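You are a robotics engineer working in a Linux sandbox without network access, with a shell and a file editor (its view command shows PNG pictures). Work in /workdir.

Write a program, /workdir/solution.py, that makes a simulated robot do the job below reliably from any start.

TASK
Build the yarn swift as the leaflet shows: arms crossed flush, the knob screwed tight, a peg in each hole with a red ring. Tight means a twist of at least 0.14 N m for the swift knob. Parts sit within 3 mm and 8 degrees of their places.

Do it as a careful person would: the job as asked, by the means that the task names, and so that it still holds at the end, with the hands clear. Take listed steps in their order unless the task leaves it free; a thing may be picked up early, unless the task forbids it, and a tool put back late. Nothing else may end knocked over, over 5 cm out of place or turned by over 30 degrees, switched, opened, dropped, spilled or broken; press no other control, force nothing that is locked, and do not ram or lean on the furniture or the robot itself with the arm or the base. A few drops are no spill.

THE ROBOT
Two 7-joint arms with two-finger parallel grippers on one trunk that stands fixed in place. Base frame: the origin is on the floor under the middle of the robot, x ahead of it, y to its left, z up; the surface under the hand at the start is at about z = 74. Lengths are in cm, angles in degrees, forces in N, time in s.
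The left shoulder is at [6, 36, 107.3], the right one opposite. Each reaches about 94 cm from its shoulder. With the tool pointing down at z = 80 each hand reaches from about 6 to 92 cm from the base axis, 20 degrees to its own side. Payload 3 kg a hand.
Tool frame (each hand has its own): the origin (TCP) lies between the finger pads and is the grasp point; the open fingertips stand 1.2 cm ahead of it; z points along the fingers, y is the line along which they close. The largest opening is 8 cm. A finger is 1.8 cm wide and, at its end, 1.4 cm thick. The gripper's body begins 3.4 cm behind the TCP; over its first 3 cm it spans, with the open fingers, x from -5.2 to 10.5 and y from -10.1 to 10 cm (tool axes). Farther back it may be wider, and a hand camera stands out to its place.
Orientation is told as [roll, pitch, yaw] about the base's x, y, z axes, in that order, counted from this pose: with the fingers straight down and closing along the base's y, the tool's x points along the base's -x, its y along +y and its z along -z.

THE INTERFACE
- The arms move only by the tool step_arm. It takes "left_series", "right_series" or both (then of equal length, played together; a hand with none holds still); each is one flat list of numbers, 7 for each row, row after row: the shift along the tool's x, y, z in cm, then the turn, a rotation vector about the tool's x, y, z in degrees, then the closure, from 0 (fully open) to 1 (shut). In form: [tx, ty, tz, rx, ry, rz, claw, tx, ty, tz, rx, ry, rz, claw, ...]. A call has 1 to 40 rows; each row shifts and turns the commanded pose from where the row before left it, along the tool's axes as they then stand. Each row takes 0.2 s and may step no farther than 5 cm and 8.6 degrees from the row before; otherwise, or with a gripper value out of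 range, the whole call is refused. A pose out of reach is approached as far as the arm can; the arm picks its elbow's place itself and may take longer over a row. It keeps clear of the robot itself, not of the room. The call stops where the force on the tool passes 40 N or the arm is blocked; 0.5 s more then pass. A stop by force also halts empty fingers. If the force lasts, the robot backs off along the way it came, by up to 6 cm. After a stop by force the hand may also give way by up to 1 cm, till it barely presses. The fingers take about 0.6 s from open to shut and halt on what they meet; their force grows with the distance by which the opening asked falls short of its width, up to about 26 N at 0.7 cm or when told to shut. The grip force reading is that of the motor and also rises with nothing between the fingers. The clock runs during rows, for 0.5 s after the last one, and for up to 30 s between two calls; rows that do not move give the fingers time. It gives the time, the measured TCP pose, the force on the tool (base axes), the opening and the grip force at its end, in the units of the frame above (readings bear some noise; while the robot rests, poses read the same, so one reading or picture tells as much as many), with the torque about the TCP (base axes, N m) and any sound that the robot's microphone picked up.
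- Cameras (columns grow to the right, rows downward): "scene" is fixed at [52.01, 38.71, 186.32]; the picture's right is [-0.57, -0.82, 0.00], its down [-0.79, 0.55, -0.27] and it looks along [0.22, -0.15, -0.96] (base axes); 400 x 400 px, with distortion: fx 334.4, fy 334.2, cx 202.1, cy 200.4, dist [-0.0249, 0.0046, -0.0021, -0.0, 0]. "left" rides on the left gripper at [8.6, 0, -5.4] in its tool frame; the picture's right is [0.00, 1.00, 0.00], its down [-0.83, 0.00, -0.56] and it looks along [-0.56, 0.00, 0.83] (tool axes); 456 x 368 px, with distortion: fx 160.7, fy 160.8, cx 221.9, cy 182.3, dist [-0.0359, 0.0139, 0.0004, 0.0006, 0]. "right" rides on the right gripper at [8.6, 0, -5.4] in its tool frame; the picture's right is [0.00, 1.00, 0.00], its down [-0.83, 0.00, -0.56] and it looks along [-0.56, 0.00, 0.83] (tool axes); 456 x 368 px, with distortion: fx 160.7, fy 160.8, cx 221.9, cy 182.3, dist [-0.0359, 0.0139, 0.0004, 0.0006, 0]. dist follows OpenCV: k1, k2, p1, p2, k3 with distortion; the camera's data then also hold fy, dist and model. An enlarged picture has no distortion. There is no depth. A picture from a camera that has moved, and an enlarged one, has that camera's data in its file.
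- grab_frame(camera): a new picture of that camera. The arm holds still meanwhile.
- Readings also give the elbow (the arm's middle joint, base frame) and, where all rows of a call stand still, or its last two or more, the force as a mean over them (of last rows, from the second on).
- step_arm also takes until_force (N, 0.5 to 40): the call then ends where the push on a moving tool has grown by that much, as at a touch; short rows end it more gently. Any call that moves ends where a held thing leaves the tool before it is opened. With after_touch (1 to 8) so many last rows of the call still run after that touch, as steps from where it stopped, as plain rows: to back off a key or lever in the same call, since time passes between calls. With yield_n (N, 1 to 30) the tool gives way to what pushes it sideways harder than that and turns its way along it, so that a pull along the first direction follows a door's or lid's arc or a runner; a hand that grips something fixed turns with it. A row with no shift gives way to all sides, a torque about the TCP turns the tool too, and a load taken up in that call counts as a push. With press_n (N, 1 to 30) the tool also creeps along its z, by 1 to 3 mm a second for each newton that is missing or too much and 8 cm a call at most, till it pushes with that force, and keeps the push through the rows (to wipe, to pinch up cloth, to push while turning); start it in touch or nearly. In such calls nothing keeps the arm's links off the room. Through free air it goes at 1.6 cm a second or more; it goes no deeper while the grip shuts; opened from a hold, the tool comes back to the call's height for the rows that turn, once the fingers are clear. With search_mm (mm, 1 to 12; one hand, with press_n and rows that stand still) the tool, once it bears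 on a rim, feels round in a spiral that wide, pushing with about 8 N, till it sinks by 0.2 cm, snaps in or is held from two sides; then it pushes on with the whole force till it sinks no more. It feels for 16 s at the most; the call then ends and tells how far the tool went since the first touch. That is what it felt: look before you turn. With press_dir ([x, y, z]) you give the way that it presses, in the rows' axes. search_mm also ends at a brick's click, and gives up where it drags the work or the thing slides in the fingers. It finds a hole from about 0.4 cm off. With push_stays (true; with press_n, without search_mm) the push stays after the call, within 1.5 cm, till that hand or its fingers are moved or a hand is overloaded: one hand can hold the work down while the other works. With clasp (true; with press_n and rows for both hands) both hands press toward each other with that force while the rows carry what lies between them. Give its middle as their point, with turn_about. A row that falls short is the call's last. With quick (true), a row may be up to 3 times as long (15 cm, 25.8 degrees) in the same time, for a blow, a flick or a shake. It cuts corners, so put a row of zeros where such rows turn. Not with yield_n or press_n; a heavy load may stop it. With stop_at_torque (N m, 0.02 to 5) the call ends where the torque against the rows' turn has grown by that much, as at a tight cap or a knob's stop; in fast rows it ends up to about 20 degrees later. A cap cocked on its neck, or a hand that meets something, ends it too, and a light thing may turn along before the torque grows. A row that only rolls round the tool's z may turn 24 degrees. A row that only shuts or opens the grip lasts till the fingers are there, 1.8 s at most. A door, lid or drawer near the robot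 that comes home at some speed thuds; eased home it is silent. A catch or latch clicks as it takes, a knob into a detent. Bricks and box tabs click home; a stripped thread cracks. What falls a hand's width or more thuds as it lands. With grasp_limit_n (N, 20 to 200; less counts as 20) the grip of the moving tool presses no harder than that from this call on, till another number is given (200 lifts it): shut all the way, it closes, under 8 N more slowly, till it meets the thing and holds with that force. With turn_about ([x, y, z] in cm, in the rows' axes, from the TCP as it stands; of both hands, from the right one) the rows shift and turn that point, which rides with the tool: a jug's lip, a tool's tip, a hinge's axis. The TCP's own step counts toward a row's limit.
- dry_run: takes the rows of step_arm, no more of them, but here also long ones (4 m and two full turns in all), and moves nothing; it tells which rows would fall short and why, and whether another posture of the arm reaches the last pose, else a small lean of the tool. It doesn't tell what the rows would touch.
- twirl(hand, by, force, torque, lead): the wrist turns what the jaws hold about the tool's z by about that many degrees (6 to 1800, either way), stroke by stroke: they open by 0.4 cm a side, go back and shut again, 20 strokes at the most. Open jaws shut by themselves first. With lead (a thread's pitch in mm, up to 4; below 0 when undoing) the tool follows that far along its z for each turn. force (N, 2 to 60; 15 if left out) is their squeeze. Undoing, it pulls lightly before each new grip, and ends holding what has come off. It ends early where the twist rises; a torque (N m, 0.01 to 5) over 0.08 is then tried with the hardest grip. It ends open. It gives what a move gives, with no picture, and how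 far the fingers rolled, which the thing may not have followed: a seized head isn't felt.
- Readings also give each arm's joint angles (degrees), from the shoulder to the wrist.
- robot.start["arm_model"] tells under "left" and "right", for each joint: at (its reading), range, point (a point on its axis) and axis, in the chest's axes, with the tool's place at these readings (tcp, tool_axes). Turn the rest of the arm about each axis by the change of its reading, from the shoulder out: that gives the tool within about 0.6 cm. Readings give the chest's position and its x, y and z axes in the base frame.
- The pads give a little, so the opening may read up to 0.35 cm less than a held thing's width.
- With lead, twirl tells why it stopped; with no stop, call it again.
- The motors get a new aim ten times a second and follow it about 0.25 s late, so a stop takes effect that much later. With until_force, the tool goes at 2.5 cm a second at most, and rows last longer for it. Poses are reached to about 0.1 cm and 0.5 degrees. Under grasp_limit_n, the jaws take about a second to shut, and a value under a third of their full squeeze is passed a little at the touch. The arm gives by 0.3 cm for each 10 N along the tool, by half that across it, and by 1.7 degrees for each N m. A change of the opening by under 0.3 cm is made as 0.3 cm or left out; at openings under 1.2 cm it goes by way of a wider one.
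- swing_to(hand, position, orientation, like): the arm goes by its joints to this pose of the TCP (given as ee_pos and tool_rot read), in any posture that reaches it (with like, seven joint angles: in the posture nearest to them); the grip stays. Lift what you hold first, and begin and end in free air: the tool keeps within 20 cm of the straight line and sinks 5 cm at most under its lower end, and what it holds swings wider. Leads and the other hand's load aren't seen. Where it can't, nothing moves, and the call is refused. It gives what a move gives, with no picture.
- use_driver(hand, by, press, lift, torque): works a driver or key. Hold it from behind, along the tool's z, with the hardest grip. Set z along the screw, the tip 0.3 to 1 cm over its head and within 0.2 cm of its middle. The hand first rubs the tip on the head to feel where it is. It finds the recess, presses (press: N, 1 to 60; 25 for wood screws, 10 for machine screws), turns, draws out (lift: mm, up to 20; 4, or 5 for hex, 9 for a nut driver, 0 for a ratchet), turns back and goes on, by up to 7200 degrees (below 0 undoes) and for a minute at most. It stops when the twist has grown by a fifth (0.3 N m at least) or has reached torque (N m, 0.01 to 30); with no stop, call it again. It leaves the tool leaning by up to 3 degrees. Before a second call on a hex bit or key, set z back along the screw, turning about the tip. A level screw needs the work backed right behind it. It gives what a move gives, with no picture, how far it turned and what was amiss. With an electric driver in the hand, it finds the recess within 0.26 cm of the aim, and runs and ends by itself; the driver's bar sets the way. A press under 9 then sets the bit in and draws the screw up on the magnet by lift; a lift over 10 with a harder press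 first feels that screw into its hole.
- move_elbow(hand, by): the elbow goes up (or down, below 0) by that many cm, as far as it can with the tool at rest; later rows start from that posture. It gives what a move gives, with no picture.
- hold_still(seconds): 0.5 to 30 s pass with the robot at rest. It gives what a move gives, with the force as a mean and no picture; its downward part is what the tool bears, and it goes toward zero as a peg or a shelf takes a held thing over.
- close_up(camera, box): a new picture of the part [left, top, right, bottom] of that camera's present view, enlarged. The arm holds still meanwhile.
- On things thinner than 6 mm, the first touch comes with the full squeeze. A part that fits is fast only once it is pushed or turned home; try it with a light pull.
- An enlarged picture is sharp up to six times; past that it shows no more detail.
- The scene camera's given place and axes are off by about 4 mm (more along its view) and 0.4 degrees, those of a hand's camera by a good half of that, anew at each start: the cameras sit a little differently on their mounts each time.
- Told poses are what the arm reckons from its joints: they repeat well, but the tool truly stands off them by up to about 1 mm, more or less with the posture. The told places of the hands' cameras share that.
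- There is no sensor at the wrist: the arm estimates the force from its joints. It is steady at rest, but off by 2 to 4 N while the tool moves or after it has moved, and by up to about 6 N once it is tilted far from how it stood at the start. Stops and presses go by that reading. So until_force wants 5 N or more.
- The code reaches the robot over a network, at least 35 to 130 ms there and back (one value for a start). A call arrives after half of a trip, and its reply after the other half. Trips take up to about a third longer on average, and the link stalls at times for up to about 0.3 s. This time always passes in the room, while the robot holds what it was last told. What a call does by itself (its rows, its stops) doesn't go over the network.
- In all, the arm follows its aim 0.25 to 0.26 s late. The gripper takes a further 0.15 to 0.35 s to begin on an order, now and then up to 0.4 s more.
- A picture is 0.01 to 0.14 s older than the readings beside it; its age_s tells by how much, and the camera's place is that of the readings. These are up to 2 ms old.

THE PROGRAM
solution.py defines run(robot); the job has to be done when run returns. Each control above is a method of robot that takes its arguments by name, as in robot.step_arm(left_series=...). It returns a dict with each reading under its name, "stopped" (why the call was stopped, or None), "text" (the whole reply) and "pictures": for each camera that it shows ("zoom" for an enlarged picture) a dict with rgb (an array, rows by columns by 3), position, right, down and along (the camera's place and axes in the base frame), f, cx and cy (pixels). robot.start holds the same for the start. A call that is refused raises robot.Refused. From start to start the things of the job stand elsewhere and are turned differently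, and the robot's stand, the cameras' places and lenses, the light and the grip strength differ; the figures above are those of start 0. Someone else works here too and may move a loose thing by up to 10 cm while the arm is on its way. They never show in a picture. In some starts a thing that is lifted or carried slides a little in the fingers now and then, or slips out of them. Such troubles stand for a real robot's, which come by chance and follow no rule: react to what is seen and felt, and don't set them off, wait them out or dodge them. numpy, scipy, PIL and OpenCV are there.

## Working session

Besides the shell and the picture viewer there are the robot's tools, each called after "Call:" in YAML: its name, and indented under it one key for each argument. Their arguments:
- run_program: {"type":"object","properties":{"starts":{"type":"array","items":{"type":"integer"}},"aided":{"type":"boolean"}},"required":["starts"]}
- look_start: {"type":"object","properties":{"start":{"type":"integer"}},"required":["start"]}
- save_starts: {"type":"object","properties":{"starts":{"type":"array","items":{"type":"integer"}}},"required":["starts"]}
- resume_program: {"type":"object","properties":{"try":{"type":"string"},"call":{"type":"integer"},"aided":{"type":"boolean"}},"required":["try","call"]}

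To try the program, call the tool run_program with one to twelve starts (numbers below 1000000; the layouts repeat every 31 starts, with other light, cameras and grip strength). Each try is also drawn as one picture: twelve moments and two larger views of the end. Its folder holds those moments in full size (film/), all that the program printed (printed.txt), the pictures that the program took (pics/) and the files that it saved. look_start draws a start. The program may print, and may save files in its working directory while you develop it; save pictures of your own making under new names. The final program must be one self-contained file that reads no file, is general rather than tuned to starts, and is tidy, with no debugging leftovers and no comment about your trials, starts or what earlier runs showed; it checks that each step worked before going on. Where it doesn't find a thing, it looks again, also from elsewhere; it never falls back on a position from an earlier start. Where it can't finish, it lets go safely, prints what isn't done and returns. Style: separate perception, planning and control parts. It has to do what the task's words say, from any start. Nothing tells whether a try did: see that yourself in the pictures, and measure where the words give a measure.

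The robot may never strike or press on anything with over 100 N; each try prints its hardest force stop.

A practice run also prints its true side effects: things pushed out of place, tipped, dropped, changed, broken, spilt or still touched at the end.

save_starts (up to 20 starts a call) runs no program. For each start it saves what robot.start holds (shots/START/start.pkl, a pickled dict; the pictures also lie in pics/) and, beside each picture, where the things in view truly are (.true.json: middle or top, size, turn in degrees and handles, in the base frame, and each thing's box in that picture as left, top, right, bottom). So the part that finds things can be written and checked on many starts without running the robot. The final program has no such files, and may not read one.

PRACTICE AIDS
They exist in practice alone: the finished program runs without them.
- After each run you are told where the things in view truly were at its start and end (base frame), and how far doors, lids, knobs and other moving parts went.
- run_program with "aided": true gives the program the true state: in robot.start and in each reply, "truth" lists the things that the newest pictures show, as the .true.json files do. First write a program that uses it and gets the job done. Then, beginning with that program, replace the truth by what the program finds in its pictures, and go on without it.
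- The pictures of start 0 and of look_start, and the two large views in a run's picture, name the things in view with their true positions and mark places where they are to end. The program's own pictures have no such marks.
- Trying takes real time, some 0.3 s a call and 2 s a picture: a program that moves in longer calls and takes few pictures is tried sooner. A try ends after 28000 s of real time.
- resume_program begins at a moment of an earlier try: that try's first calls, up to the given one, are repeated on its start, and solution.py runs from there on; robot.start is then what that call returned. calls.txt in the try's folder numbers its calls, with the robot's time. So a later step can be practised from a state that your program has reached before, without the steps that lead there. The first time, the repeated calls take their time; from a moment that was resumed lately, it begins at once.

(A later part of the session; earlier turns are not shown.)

View /tmp/m0.png

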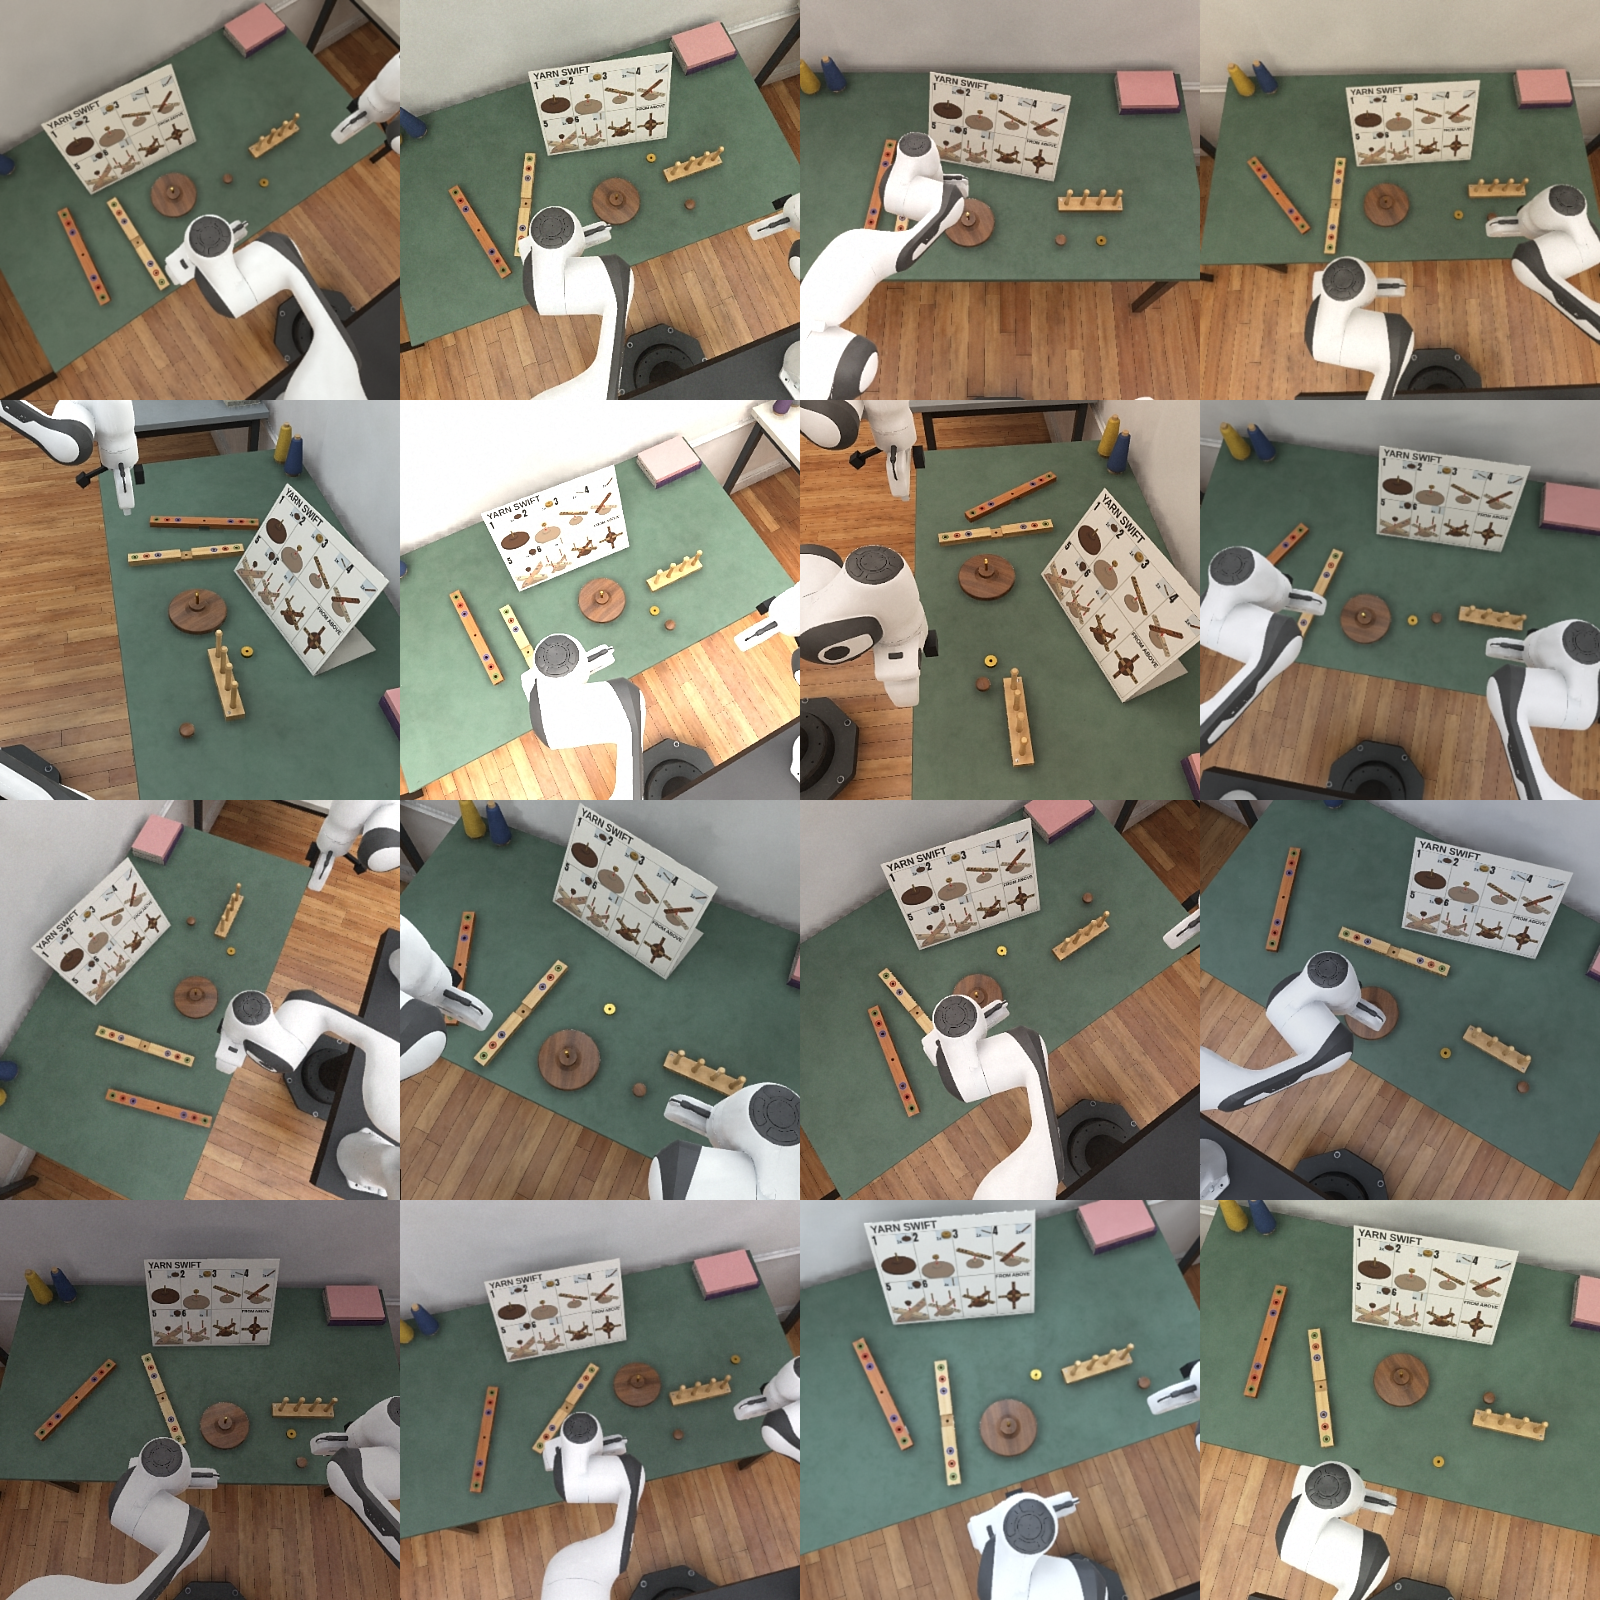

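```bash
cd /workdir; cat > solution.py <<'E'
import numpy as np, cv2
def save(n,p): cv2.imwrite(n+'.png',p['rgb'][:,:,::-1])
def run(robot):
    print(robot.start.get('truth'))
    r=robot.close_up(camera='scene',box=[135,65,295,175]); print(r['text']); print({k:(v if k!='rgb' else v.shape) for k,v in r['pictures']['zoom'].items()})
    save('z_leaf',r['pictures']['zoom'])
    for i,b in enumerate([[145,80,215,150],[210,75,280,145],[145,110,215,180],[205,105,275,175],[40,150,160,270],[155,170,225,240],[245,165,335,235]]):
        r=robot.close_up(camera='scene',box=b); save('z_%d'%i,r['pictures']['zoom'])
E
```

```text
(no output)
```

Call:
run_program:
  starts: [3]
  aided: true

```text
start 3: the program ran to its end; ended at 1 s after 8 calls; force stops 0; side effects: none; picture: runs/003_start3/film.png
truly, at the start (base frame, cm): swift foot middle [76.6, 20.9, 78.2], turned 26.0 degrees; bearing ring middle [72.4, -4.3, 74.5], turned -37.0 degrees; lower swift arm middle [77.1, 38.8, 75.0], turned -4.0 degrees; upper swift arm middle [81.2, 59.4, 75.0], turned -141.0 degrees; skein peg middle [81.0, -11.0, 79.9], turned -90.0 degrees; skein peg middle [81.0, -16.0, 79.9], turned -90.0 degrees; skein peg middle [81.0, -21.0, 79.9], turned -90.0 degrees; skein peg middle [81.0, -26.0, 79.9], turned -90.0 degrees; swift knob middle [71.0, -15.8, 75.3], turned 123.0 degrees
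truly, at the end (base frame, cm): swift foot middle [76.6, 20.9, 78.2], turned 26.0 degrees; bearing ring middle [72.4, -4.3, 74.5], turned -37.0 degrees; lower swift arm middle [77.1, 38.8, 75.0], turned -4.0 degrees; upper swift arm middle [81.2, 59.4, 75.0], turned -141.0 degrees; skein peg middle [81.0, -11.0, 79.9], turned -90.0 degrees; skein peg middle [81.0, -16.0, 79.9], turned -90.0 degrees; skein peg middle [81.0, -21.0, 79.9], turned -90.0 degrees; skein peg middle [81.0, -26.0, 79.9], turned -90.0 degrees; swift knob middle [71.0, -15.8, 75.3], turned 123.0 degrees
[{'name': 'swift foot', 'centre': [76.6, 20.9, 78.2], 'size': [16.0, 16.0, 8.4], 'yaw': 26.0, 'tilt': 0, 'foot_top_z': [74.0, 82.4]}, {'name': 'bearing ring', 'centre': [72.4, -4.3, 74.5], 'size': [3.0, 3.0, 1.0], 'yaw': -37.0, 'tilt': 0, 'foot_top_z': [74.0, 75.0]}, {'name': 'lower swift arm', 'centre': [77.1, 38.8, 75.0], 'size': [35.0, 3.4, 2.0], 'yaw': -4.0, 'tilt': 0, 'foot_top_z': [74.0, 76.0]}, {'name': 'upper swift arm', 'centre': [81.2, 59.4, 75.0], 'size': [35.0, 3.4, 2.0], 'yaw': -141.0, 'tilt': 0, 'foot_top_z': [74.0, 76.0]}, {'name': 'skein peg', 'centre': [81.0, -11.0, 79.9], 'size': [1.7, 1.7, 10.8], 'yaw': -90.0, 'tilt': 0, 'foot_top_z': [74.5, 85.3]}, {'name': 'skein peg', 'centre': [81.0, -16.0, 79.9], 'size': [1.7, 1.7, 10.8], 'yaw': -90.0, 'tilt': 0, 'foot_top_z': [74.5, 85.3]}, {'name': 'skein peg', 'centre': [81.0, -21.0, 79.9], 'size': [1.7, 1.7, 10.8], 'yaw': -90.0, 'tilt': 0, 'foot_top_z': [74.5, 85.3]}, {'name': 'skein peg', 'centre': [81.0, -26.0, 79.9], 'size': [1.7, 1.7, 10.8], 'yaw': -90.0, 'tilt': 0, 'foot_top_z': [74.5, 85.3]}, {'name': 'swift knob', 'centre': [71.0, -15.8, 75.3], 'size': [3.4, 3.4, 2.6], 'yaw': 123.0, 'tilt': 0, 'foot_top_z': [74.0, 76.6]}]
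2.49 times; it has an f, cx and cy of its own
{'position': array([ 40.24,  17.09, 190.25]), 'right': array([-0.02  , -0.9998,  0.    ]), 'down': array([-0.9501,  0.019 , -0.3114]), 'along': array([ 0.3114, -0.0062, -0.9503]), 'f': 860.1, 'cx': 167.6, 'cy': 400.7, 'age_s': 0.117, 'rgb': (400, 400, 3)}
```

```bash
cd /workdir; ls -R runs/003_start3 | head -50; cd runs/003_start3; python3 -c "
import cv2,numpy as np,glob
f=lambda n:cv2.resize(cv2.imread(glob.glob('**/'+n+'.png',recursive=True)[0]),(700,700),interpolation=cv2.INTER_CUBIC)
cv2.imwrite('/tmp/a.png',np.vstack([np.hstack([f('z_0'),f('z_1')]),np.hstack([f('z_2'),f('z_3')])]))
cv2.imwrite('/tmp/b.png',np.vstack([np.hstack([f('z_leaf'),f('z_4')]),np.hstack([f('z_5'),f('z_6')])]))
"
```

```text
runs/003_start3:
calls.txt
film
film.png
pics
printed.txt
solution.py
z_0.png
z_1.png
z_2.png
z_3.png
z_4.png
z_5.png
z_6.png
z_leaf.png

runs/003_start3/film:
00_0s.png
01_0s.png
02_0s.png
03_0s.png
04_0s.png
05_0s.png
06_1s.png
07_1s.png
08_1s.png
09_1s.png
10_1s.png
11_1s.png

runs/003_start3/pics:
000_left.json
000_left.png
000_right.json
000_right.png
000_scene.json
000_scene.png
001_zoom.json
001_zoom.png
002_zoom.json
002_zoom.png
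003_zoom.json
003_zoom.png
004_zoom.json
004_zoom.png
005_zoom.json
005_zoom.png
006_zoom.json
006_zoom.png
007_zoom.json
```

View /tmp/a.png

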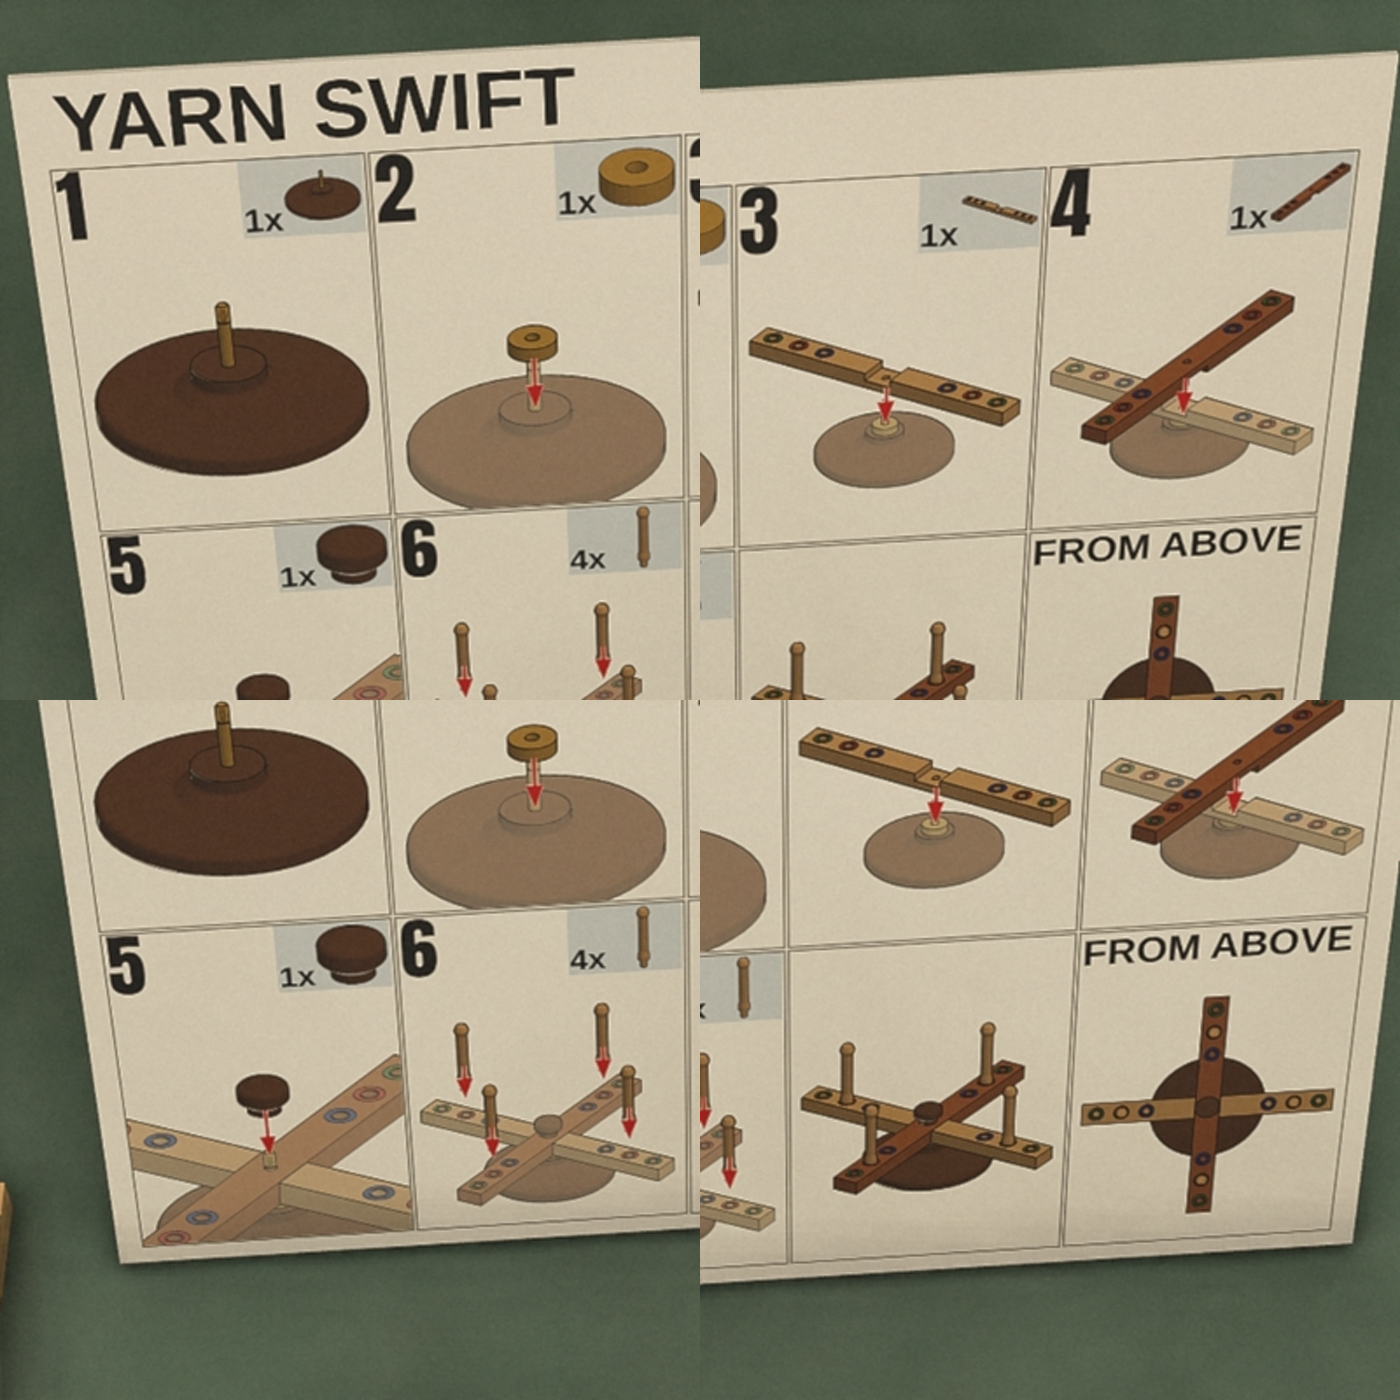

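View /tmp/b.png

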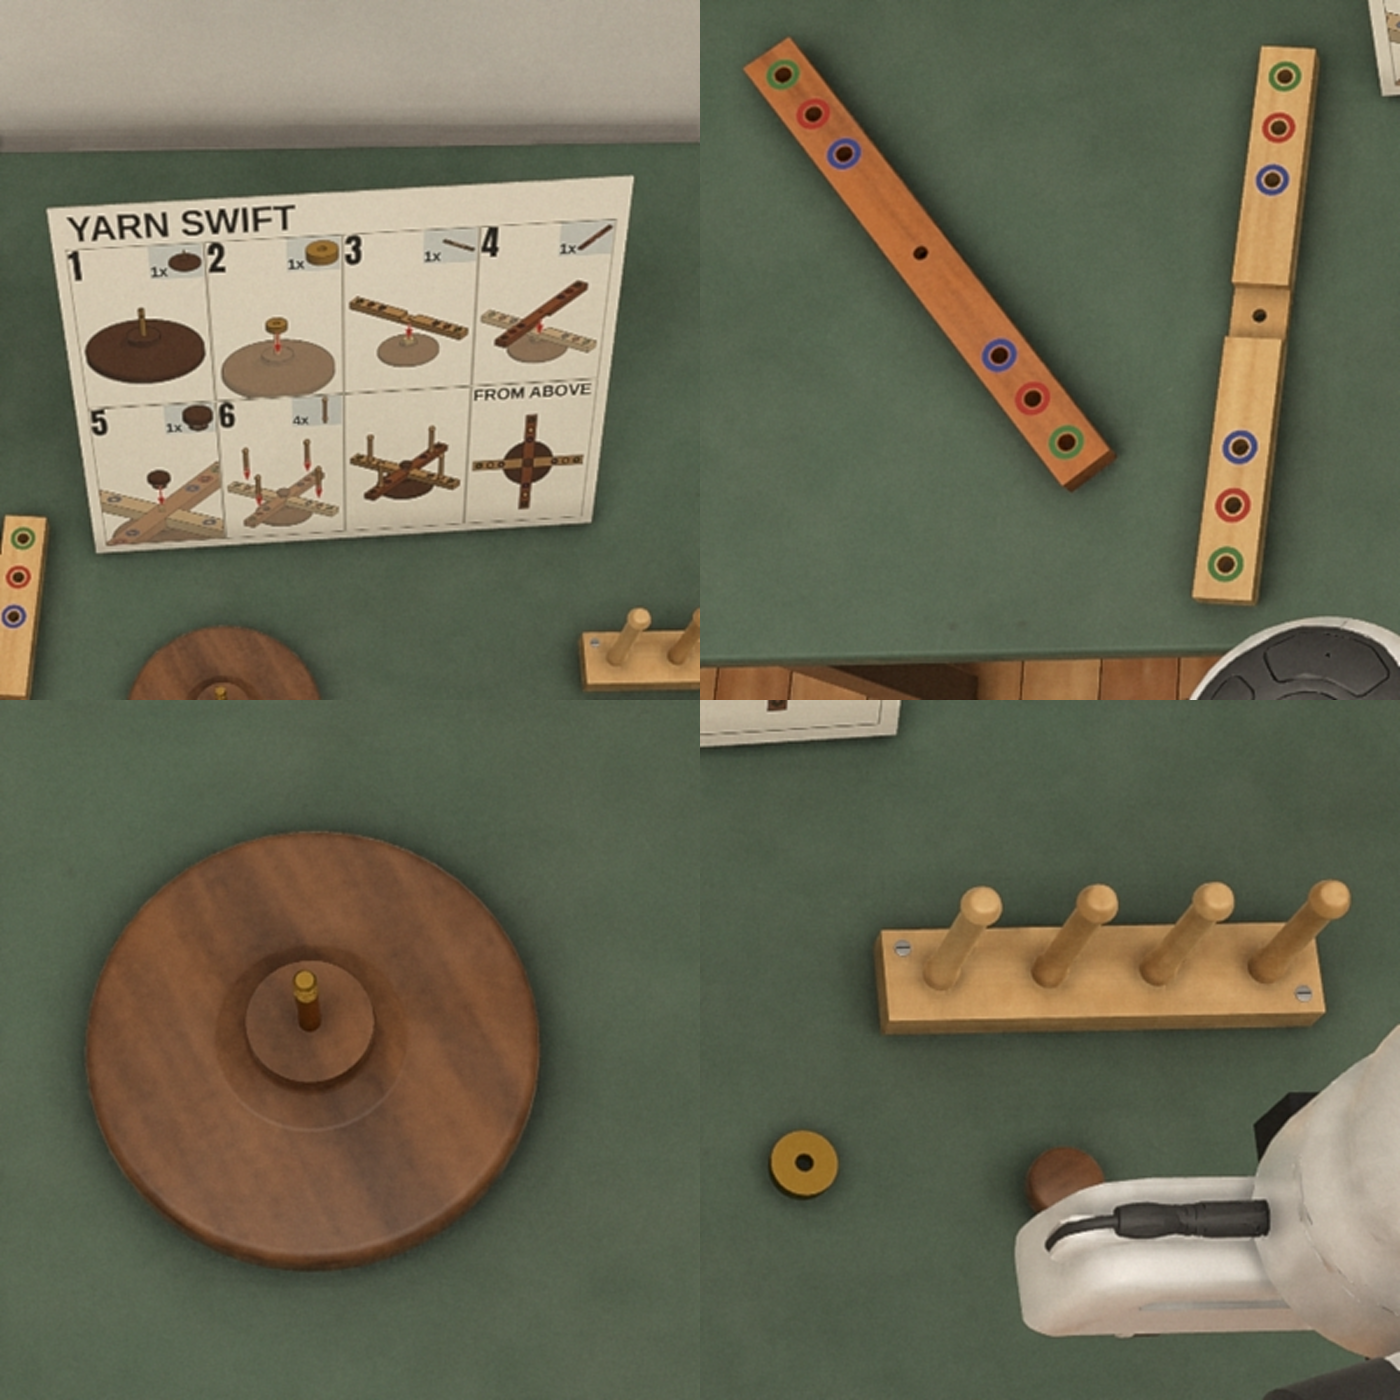

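View /tmp/m1.png

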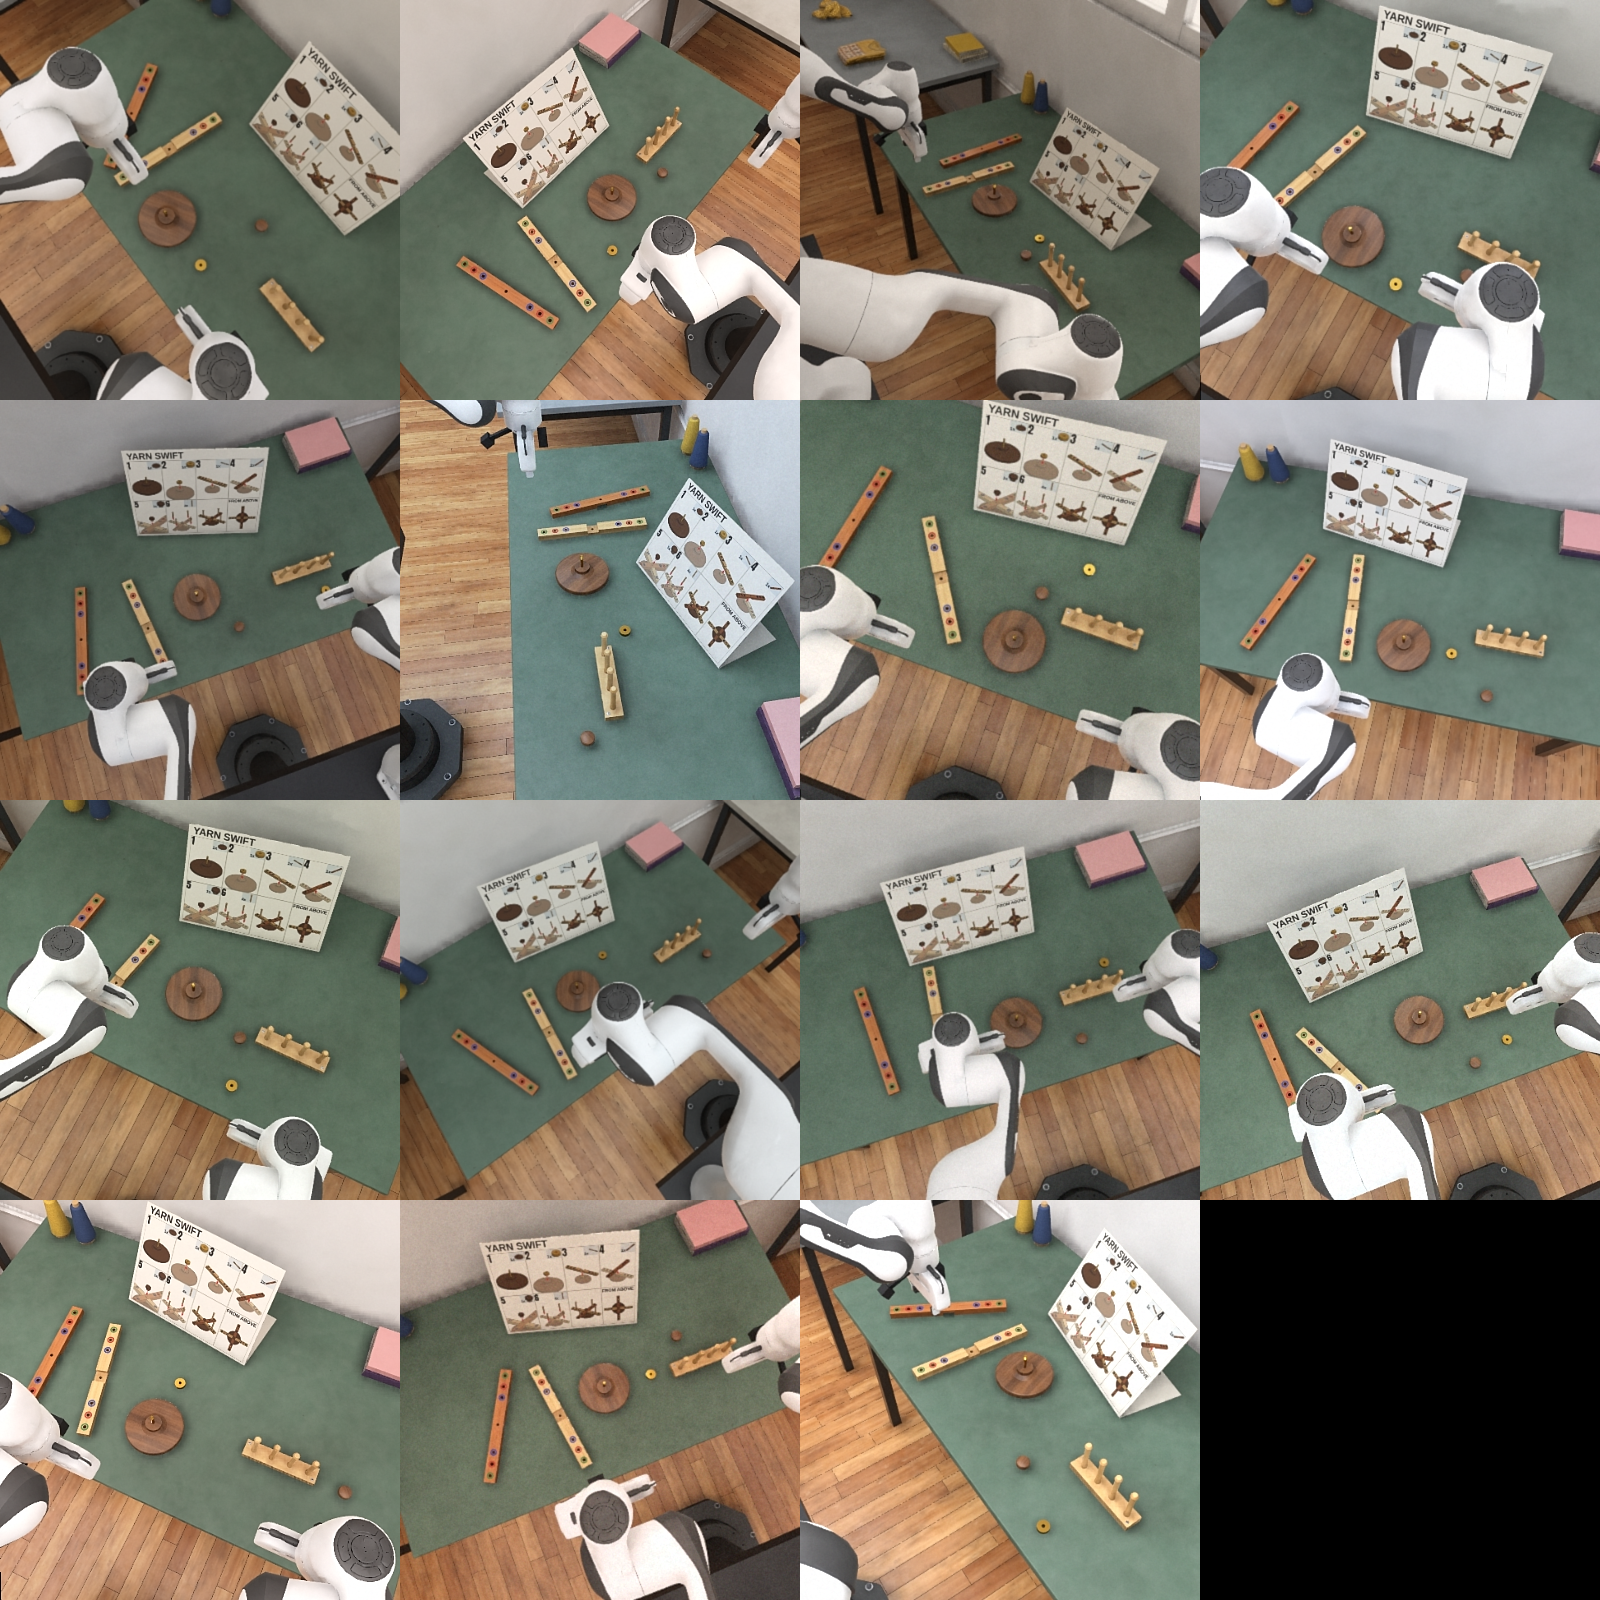

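```bash
cd /workdir; cat > t_reach.py <<'E'
import json,pickle,numpy as np
for s in range(31):
    d=pickle.load(open(f'shots/{s}/start.pkl','rb'))
    T=json.load(open(f'shots/{s}/pics/000_scene.true.json'))['things']
    o=[]
    for t in T:
        c=np.array(t['centre'][:2]); L=np.hypot(*(c-[6,36])); R=np.hypot(*(c-[6,-36]))
        n=t['name'].split()[-1] if 'arm' not in t['name'] else t['name'][:2]
        if n=='peg' and any(x.startswith('peg') for x in o): continue
        o.append(f"{n} {L:.0f}/{R:.0f}")
    p=d['pictures']
    print(s,d['chest position'],'|'.join(o), p['left']['f'],p['right']['f'],p['scene']['f'],p['left']['rgb'].shape)
E
python3 t_reach.py; python3 -c "import scipy,cv2,numpy;print(scipy.__version__,cv2.__version__,numpy.__version__)"; python3 -c "import matplotlib" 
```

```text
0 [-0.01, -0.01, 107.3] foot 79/101|ring 74/73|lo 72/109|up 83/127|peg 86/81|knob 77/85 160.7 160.7 334.4 (368, 456, 3)
1 [0.0, 0.01, 107.29] foot 77/77|ring 94/80|lo 77/101|up 74/110|peg 90/72|knob 82/60 160.7 160.7 343.0 (368, 456, 3)
2 [0.0, 0.01, 107.3] foot 69/79|ring 89/58|lo 74/98|up 76/106|peg 90/72|knob 80/60|leaflet 98/99 160.7 160.7 519.8 (368, 456, 3)
3 [0.01, 0.01, 107.3] foot 72/91|ring 78/74|lo 71/103|up 79/121|peg 89/79|knob 83/68 160.7 160.7 345.3 (368, 456, 3)
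4 [-0.02, 0.0, 107.29] foot 73/83|ring 88/84|lo 69/99|up 79/115|peg 82/76|knob 84/60 160.7 160.7 519.8 (368, 456, 3)
5 [0.0, -0.01, 107.32] foot 82/81|ring 80/65|lo 69/93|up 81/111|peg 90/72|knob 77/58 160.7 160.7 343.1 (368, 456, 3)
6 [0.01, -0.0, 107.3] foot 73/93|ring 80/78|lo 76/107|up 85/124|peg 89/79|knob 82/73 160.7 160.7 413.1 (368, 456, 3)
7 [0.0, -0.01, 107.29] foot 68/79|ring 77/73|lo 67/92|up 76/111|peg 90/72|knob 82/71 160.7 160.7 367.4 (368, 456, 3)
8 [-0.01, -0.0, 107.3] foot 74/81|ring 81/67|lo 78/102|up 65/105|peg 90/72|knob 100/84 160.7 160.7 318.7 (368, 456, 3)
9 [0.02, -0.0, 107.29] foot 63/78|ring 81/90|lo 66/94|up 73/114|peg 84/74|knob 73/67 160.7 160.7 422.8 (368, 456, 3)
10 [0.01, -0.0, 107.3] foot 77/86|ring 91/87|lo 80/102|up 72/106|peg 90/72|knob 110/80 160.7 160.7 354.9 (368, 456, 3)
11 [-0.01, -0.02, 107.3] foot 63/81|ring 75/68|lo 81/99|up 82/124|peg 84/74|knob 92/64 160.7 160.7 471.2 (368, 456, 3)
12 [-0.0, -0.01, 107.31] foot 79/77|ring 90/68|lo 81/96|up 79/114|peg 94/76|knob 85/58 160.7 160.7 350.8 (368, 456, 3)
13 [-0.01, 0.0, 107.3] foot 85/86|ring 106/79|lo 76/97|up 73/115|peg 84/74|knob 72/64 160.7 160.7 459.4 (368, 456, 3)
14 [0.02, 0.01, 107.28] foot 73/78|ring 89/84|lo 75/93|up 87/113|peg 91/78|knob 96/66 160.7 160.7 406.4 (368, 456, 3)
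15 [-0.02, 0.01, 107.29] foot 77/97|ring 62/71|lo 70/107|up 84/128|peg 79/78|knob 85/84 160.7 160.7 473.1 (368, 456, 3)
16 [-0.01, -0.0, 107.3] foot 63/80|ring 69/70|lo 73/101|up 72/110|peg 87/73|knob 87/87 160.7 160.7 413.8 (368, 456, 3)
17 [0.0, -0.01, 107.3] foot 76/79|ring 60/78|lo 68/95|up 73/110|peg 87/73|knob 79/65 160.7 160.7 356.1 (368, 456, 3)
18 [-0.0, 0.0, 107.29] foot 70/99|ring 78/88|lo 69/109|up 84/126|peg 79/78|knob 72/78 160.7 160.7 519.8 (368, 456, 3)
19 [-0.01, 0.01, 107.3] foot 62/78|ring 63/64|lo 69/99|up 69/111|peg 84/74|knob 80/66 160.7 160.7 429.0 (368, 456, 3)
20 [0.0, -0.01, 107.3] foot 78/85|ring 93/61|lo 68/92|up 72/110|peg 90/72|knob 70/68 160.7 160.7 340.1 (368, 456, 3)
21 [-0.02, -0.01, 107.29] foot 70/87|ring 86/83|lo 73/103|up 79/116|peg 84/74|knob 93/63 160.7 160.7 478.5 (368, 456, 3)
22 [0.01, 0.01, 107.31] foot 69/70|ring 97/88|lo 70/92|up 78/117|peg 84/74|knob 83/81 160.7 160.7 446.2 (368, 456, 3)
23 [0.02, -0.02, 107.31] foot 72/83|ring 79/76|lo 78/102|up 76/116|peg 89/79|knob 76/62 160.7 160.7 455.1 (368, 456, 3)
24 [0.0, -0.0, 107.3] foot 82/92|ring 74/66|lo 72/100|up 78/118|peg 89/79|knob 82/78 160.7 160.7 519.8 (368, 456, 3)
25 [-0.02, 0.01, 107.3] foot 77/103|ring 85/99|lo 71/110|up 80/128|peg 79/78|knob 79/64 160.7 160.7 318.1 (368, 456, 3)
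26 [-0.02, 0.02, 107.28] foot 73/80|ring 99/78|lo 76/100|up 76/114|peg 84/74|knob 73/62 160.7 160.7 473.8 (368, 456, 3)
27 [0.0, 0.01, 107.32] foot 77/87|ring 75/62|lo 66/101|up 78/120|peg 82/76|knob 65/65 160.7 160.7 362.3 (368, 456, 3)
28 [-0.01, 0.01, 107.3] foot 67/87|ring 82/98|lo 72/106|up 76/118|peg 82/76|knob 97/69 160.7 160.7 423.6 (368, 456, 3)
29 [0.01, 0.01, 107.29] foot 74/94|ring 77/84|lo 70/103|up 77/120|peg 79/78|knob 90/86 160.7 160.7 353.5 (368, 456, 3)
30 [-0.01, 0.0, 107.3] foot 80/89|ring 83/54|lo 69/92|up 72/108|peg 90/72|knob 76/63 160.7 160.7 519.8 (368, 456, 3)
1.16.1 4.12.0 2.3.5Traceback (most recent call last):
  File "<string>", line 1, in <module>
    import matplotlib
ModuleNotFoundError: No module named 'matplotlib'
```

```bash
cd /workdir; cat > t_mount.py <<'E'
import pickle,numpy as np
from scipy.spatial.transform import Rotation as Ro
np.set_printoptions(precision=4,suppress=True,linewidth=150)
R0=np.diag([-1.,1,-1])
for h in ('left','right'):
    P=[];A=[]
    for s in range(31):
        d=pickle.load(open(f'shots/{s}/start.pkl','rb'));p=d['pictures'][h]
        R=Ro.from_euler('xyz',d[h+'_tool_rot'],degrees=True).as_matrix()@R0
        P.append(R.T@(p['position']-d[h+'_ee_pos']));A.append(R.T@np.array([p['right'],p['down'],p['along']]).T)
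        if s<4: print(p['cx'],p['cy'],p['dist'],d[h+'_tool_rot'],d[h+'_joint angles'])
    print(np.mean(P,0),np.std(P,0));print(np.mean(A,0));print(np.std(A,0))
E
python3 t_mount.py
cat > xlib.py <<'E'
import numpy as np, cv2, pickle, time
from scipy.spatial.transform import Rotation as Ro
np.set_printoptions(precision=2,suppress=True,linewidth=150)
R0=np.diag([-1.,1,-1])
def ori(yaw=0,tilt=0,roll=0):
    return Ro.from_euler('xyz',[roll,-tilt,yaw],degrees=True).as_matrix()@R0
class X:
    def __init__(s,robot):
        s.r=robot; s.last=robot.start; s.claw={'left':0,'right':0}; s.n=0; s.truth=robot.start.get('truth'); s.log=[]
    def pose(s,h):
        return np.array(s.last[h+'_ee_pos'],float), Ro.from_euler('xyz',s.last[h+'_tool_rot'],degrees=True).as_matrix()@R0
    def rows(s,h,p,R,step=4.5,turn=8,claw=None):
        p0,Ra=s.pose(h); p=np.array(p,float)
        if R is None: R=Ra
        rv=Ro.from_matrix(Ra.T@R).as_rotvec()
        n=int(max(1,np.ceil(np.linalg.norm(p-p0)/step),np.ceil(np.degrees(np.linalg.norm(rv))/turn)))
        out=[];Rc=Ra
        for i in range(n):
            out+=list(Rc.T@(p-p0)/n)+list(np.degrees(rv)/n)+[s.claw[h] if claw is None else claw]
            Rc=Rc@Ro.from_rotvec(rv/n).as_matrix()
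        return [float(v) for v in out]
    def step(s,h,rows,**k):
        r=s.r.step_arm(**{h+'_series':rows},**k); s.last=r
        if r.get('truth'): s.truth=r['truth']
        return r
    def move(s,h,p,R=None,step=4.5,turn=8,**k):
        t=time.time()
        r=s.step(h,s.rows(h,p,R,step,turn),**k)
        q,Rq=s.pose(h)
        print(h,'move',np.array(p),'->',q,r[h+'_tool_rot'],'F',r[h+'_contact_force'],'w',r[h+'_width'],r['stopped'],'t',r['time_s'],list(r['pictures']) if 'pictures' in r else None,'%.1f'%(time.time()-t))
        return r
    def grip(s,h,w,**k):
        s.claw[h]=1-w/8
        r=s.step(h,[0,0,0,0,0,0,s.claw[h]],**k); print(h,'grip',w,r[h+'_width'],r[h+'_gripper_force'],r[h+'_contact_force'],r['stopped']); return r
    def keep(s,name,p):
        cv2.imwrite(name+'.png',p['rgb'][:,:,::-1]); pickle.dump(dict(p,state={k:v for k,v in s.last.items() if k not in('pictures','arm_model')}),open(name+'.pkl','wb'))
    def frame(s,cam,name):
        t=time.time();r=s.r.grab_frame(camera=cam); p=r['pictures'][cam]; s.keep(name,p); 
        if r.get('truth'): s.truth=r['truth']
        return p
    def proj(s,p,P):
        d=np.array(P,float)-p['position']; z=d@p['along']; x=d@p['right']/z;y=d@p['down']/z
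        k=p.get('dist',[0]*5); r2=x*x+y*y; g=1+k[0]*r2+k[1]*r2*r2
        return p['cx']+p['f']*x*g,p['cy']+p['f']*y*g,z
    def zoom(s,cam,pic,P,rad,name):
        u,v,z=s.proj(pic,P); r=max(pic['f']*rad/z,pic['rgb'].shape[1]/12)
        H,W=pic['rgb'].shape[:2]
        u=np.clip(u,r,W-r);v=np.clip(v,r*H/W,H-r*H/W)
        q=s.r.close_up(camera=cam,box=[float(u-r),float(v-r*H/W),float(u+r),float(v+r*H/W)]); s.keep(name,q['pictures']['zoom']); return q['pictures']['zoom']
    def thing(s,n,T=None): return [t for t in (T or s.r.start['truth']) if n in t['name']]
E
cat > e1.py <<'E'
def run(robot):
    x=X(robot)
    foot=np.array(x.thing('foot')[0]['centre']);ring=np.array(x.thing('ring')[0]['centre']);knob=np.array(x.thing('knob')[0]['centre'])
    print(foot,ring,knob)
    r=x.move('left',[foot[0]-14,foot[1],82],ori(0,0)); print(r['text'])
    p=x.frame('left','a0'); x.zoom('left',p,foot,9,'a1'); x.zoom('left',p,foot+[0,0,2],3,'a2')
    x.move('left',[foot[0],foot[1],88],ori(0,0))
    p=x.frame('left','a3'); x.zoom('left',p,foot,9,'a4'); x.zoom('left',p,foot+[0,0,2],3,'a5')
    x.move('left',[60,35,100],ori(0,0))
    x.move('right',[knob[0]-12,knob[1],77],ori(0,0))
    p=x.frame('right','a6'); x.zoom('right',p,knob,3,'a7');x.zoom('right',p,[81,-16,81],8,'a8')
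    x.move('right',[knob[0]-12,knob[1],90],ori(0,0))
    x.move('right',[ring[0],ring[1],90],ori(0,0))
    x.move('right',[ring[0],ring[1],79],ori(0,0))
    p=x.frame('right','a9'); x.zoom('right',p,ring,3,'a10')
    x.grip('right',3.0)
    p=x.frame('right','a11'); x.zoom('right',p,[ring[0],ring[1],79],4,'a12')
    x.move('right',[ring[0],ring[1],95],ori(0,0))
    x.move('right',[60,-5,95],ori(0,0))
    x.move('left',[58,20,103],ori(-90,20))
    p=x.frame('left','a13'); x.zoom('left',p,[57,-5,99],14,'a14')
E
cat xlib.py e1.py > solution.py
```

```text
221.9 182.3 [-0.0359  0.0139  0.0004  0.0006  0.    ] [0.0, 0.0, 0.0] [2.4, -3.5, 1.2, 125.0, 0.1, 58.4, 3.6]
221.9 182.3 [-0.0359  0.0139  0.0004  0.0006  0.    ] [0.1, 0.1, -0.3] [12.3, 4.4, 5.6, 117.5, -0.5, 58.3, 17.9]
221.9 182.3 [-0.0359  0.0139  0.0004  0.0006  0.    ] [0.0, 0.0, 0.0] [11.6, 17.0, 5.3, 104.2, -1.8, 58.9, 17.6]
221.9 182.3 [-0.0359  0.0139  0.0004  0.0006  0.    ] [0.0, 0.0, 0.0] [5.9, -24.8, 8.2, 144.5, 4.0, 60.1, 11.4]
[ 8.5577 -0.0078 -5.3571] [0.0393 0.0355 0.02  ]
[[ 0.     -0.8268 -0.5624]
 [ 1.      0.0001 -0.0001]
 [ 0.0001 -0.5624  0.8268]]
[[0.001  0.0005 0.0008]
 [0.     0.001  0.0008]
 [0.0008 0.0008 0.0005]]
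221.9 182.3 [-0.0359  0.0139  0.0004  0.0006  0.    ] [-0.1, 0.0, 0.0] [10.7, 9.3, 4.4, 110.9, -1.0, 59.8, 15.5]
221.9 182.3 [-0.0359  0.0139  0.0004  0.0006  0.    ] [0.0, 0.0, 0.0] [-0.2, -16.9, 4.7, 146.6, 1.8, 50.3, 3.2]
221.9 182.3 [-0.0359  0.0139  0.0004  0.0006  0.    ] [0.0, 0.0, 0.0] [-46.2, -19.2, 0.4, 145.7, 0.1, 53.5, -46.0]
221.9 182.3 [-0.0359  0.0139  0.0004  0.0006  0.    ] [0.0, -0.1, 0.1] [15.8, 8.8, 5.0, 117.7, -1.0, 53.5, 21.3]
[ 8.5755 -0.0003 -5.4476] [0.0352 0.0293 0.019 ]
[[ 0.     -0.8269 -0.5623]
 [ 1.      0.0001 -0.0001]
 [ 0.0001 -0.5623  0.8269]]
[[0.0009 0.0005 0.0008]
 [0.     0.0009 0.0009]
 [0.0008 0.0008 0.0005]]
```

Call:
run_program:
  starts: [3]
  aided: true

```text
start 3: the program ran to its end; ended at 20 s after 26 calls; force stops 0; side effects: none; picture: runs/004_start3/film.png
truly, at the start (base frame, cm): swift foot middle [76.6, 20.9, 78.2], turned 26.0 degrees; bearing ring middle [72.4, -4.3, 74.5], turned -37.0 degrees; lower swift arm middle [77.1, 38.8, 75.0], turned -4.0 degrees; upper swift arm middle [81.2, 59.4, 75.0], turned -141.0 degrees; skein peg middle [81.0, -11.0, 79.9], turned -90.0 degrees; skein peg middle [81.0, -16.0, 79.9], turned -90.0 degrees; skein peg middle [81.0, -21.0, 79.9], turned -90.0 degrees; skein peg middle [81.0, -26.0, 79.9], turned -90.0 degrees; swift knob middle [71.0, -15.8, 75.3], turned 123.0 degrees
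truly, at the end (base frame, cm): swift foot middle [76.6, 20.9, 78.2], turned 26.0 degrees; bearing ring middle [72.4, -4.3, 74.5], turned -37.0 degrees; lower swift arm middle [77.1, 38.8, 75.0], turned -4.0 degrees; upper swift arm middle [81.2, 59.4, 75.0], turned -141.0 degrees; skein peg middle [81.0, -11.0, 79.9], turned -90.0 degrees; skein peg middle [81.0, -16.0, 79.9], turned -90.0 degrees; skein peg middle [81.0, -21.0, 79.9], turned -90.0 degrees; skein peg middle [81.0, -26.0, 79.9], turned -90.0 degrees; swift knob middle [71.0, -15.8, 75.3], turned 123.0 degrees
[76.6 20.9 78.2] [72.4 -4.3 74.5] [ 71.  -15.8  75.3]
left move [62.6 20.9 82. ] -> [62.56 20.84 82.07] [0.0, 0.2, 0.0] F [-1.1, 0.0, 0.9] w 8.0 None t 2.0 [] 1.1
time_s: 2.0
left_ee_pos: [62.56, 20.84, 82.07]
left_tool_rot: [0.0, 0.2, 0.0]
left_contact_force: [-1.1, 0.0, 0.9]
left_wrist_torque: [0.01, 0.08, -0.06]
left_width: 8.0
left_gripper_force: 0.0
left_joint angles: [7.2, 29.2, 7.6, 119.0, -6.8, 32.4, 19.5]
left_elbow: [28.2, 32.11, 130.91]
right_ee_pos: [59.85, -15.69, 100.46]
right_tool_rot: [0.0, -0.1, 0.1]
right_contact_force: [0.5, -1.4, 0.0]
right_wrist_torque: [0.13, 0.01, 0.12]
right_width: 8.0
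right_gripper_force: 0.1
right_joint angles: [15.8, 8.7, 5.0, 117.7, -1.0, 53.5, 21.3]
right_elbow: [18.2, -31.79, 137.29]
left joints allow a turn about the tool's z of: [260.0, -140.0]
chest position: [-0.02, 0.01, 107.3]
chest axes: [[1.0, -0.0001, 0.0003], [0.0001, 1.0, 0.0], [-0.0003, 0.0, 1.0]]
left move [76.6 20.9 88. ] -> [76.62 20.85 87.94] [0.0, 0.0, -0.1] F [-1.5, -0.4, -0.3] w 8.0 None t 3.6 [] 0.7
left move [ 60  35 100] -> [59.92 35.02 99.98] [-0.1, -0.4, -0.1] F [-0.7, -0.7, -0.7] w 8.0 None t 5.7 [] 0.9
right move [ 59.  -15.8  77. ] -> [ 59.05 -15.81  77.07] [0.1, -0.1, 0.0] F [-1.2, -1.2, -0.1] w 8.0 None t 7.5 [] 1.2
right move [ 59.  -15.8  90. ] -> [ 58.96 -15.85  89.97] [0.0, -0.1, 0.1] F [-0.6, 0.1, -0.9] w 8.0 None t 8.9 [] 0.7
right move [72.4 -4.3 90. ] -> [72.34 -4.23 89.99] [-0.1, 0.1, 0.1] F [-1.1, -2.7, -1.0] w 8.0 None t 10.3 [] 0.8
right move [72.4 -4.3 79. ] -> [72.5  -4.33 79.04] [-0.1, 0.1, 0.1] F [-2.0, -1.7, 1.0] w 8.0 None t 11.5 [] 0.7
right grip 3.0 3.01 0.0 [-0.9, -1.5, 0.4] None
right move [72.4 -4.3 95. ] -> [72.37 -4.31 94.96] [0.0, -0.2, -0.4] F [-0.6, -1.4, -1.6] w 3.01 None t 14.9 [] 0.7
right move [60 -5 95] -> [60.05 -5.03 95.05] [-0.1, 0.0, 0.0] F [1.2, -0.7, -0.5] w 3.01 None t 16.8 [] 1.0
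left move [ 58  20 103] -> [ 57.95  19.96 102.96] [0.0, -20.0, -90.1] F [-1.2, -0.6, 0.7] w 8.0 None t 19.8 [] 1.8
```

```bash
cd /workdir; cat > mont.py <<'E'
import sys,cv2,numpy as np
# usage: mont.py out cols width files...
out,cols,w=sys.argv[1],int(sys.argv[2]),int(sys.argv[3])
ims=[]
for f in sys.argv[4:]:
    i=cv2.imread(f if f.endswith('.png') else f+'.png')
    if i is None: print('missing',f); continue
    i=cv2.resize(i,(w,int(i.shape[0]*w/i.shape[1])),interpolation=cv2.INTER_CUBIC if w>i.shape[1] else cv2.INTER_AREA)
    cv2.putText(i,'/'.join(f.split('/')[-2:])[-40:],(3,12),0,0.4,(0,255,255),1); ims.append(i)
h=max(i.shape[0] for i in ims)
ims=[cv2.copyMakeBorder(i,0,h-i.shape[0],0,0,0) for i in ims]
while len(ims)%cols: ims.append(np.zeros_like(ims[0]))
cv2.imwrite(out,np.vstack([np.hstack(ims[r:r+cols]) for r in range(0,len(ims),cols)]))
E
cd runs/004_start3; python3 ../../mont.py /tmp/a.png 4 456 a0 a1 a2 a3 a4 a5 a6 a7 a8 a9 a10 a11 a12 a13 a14
```

```text
(no output)
```

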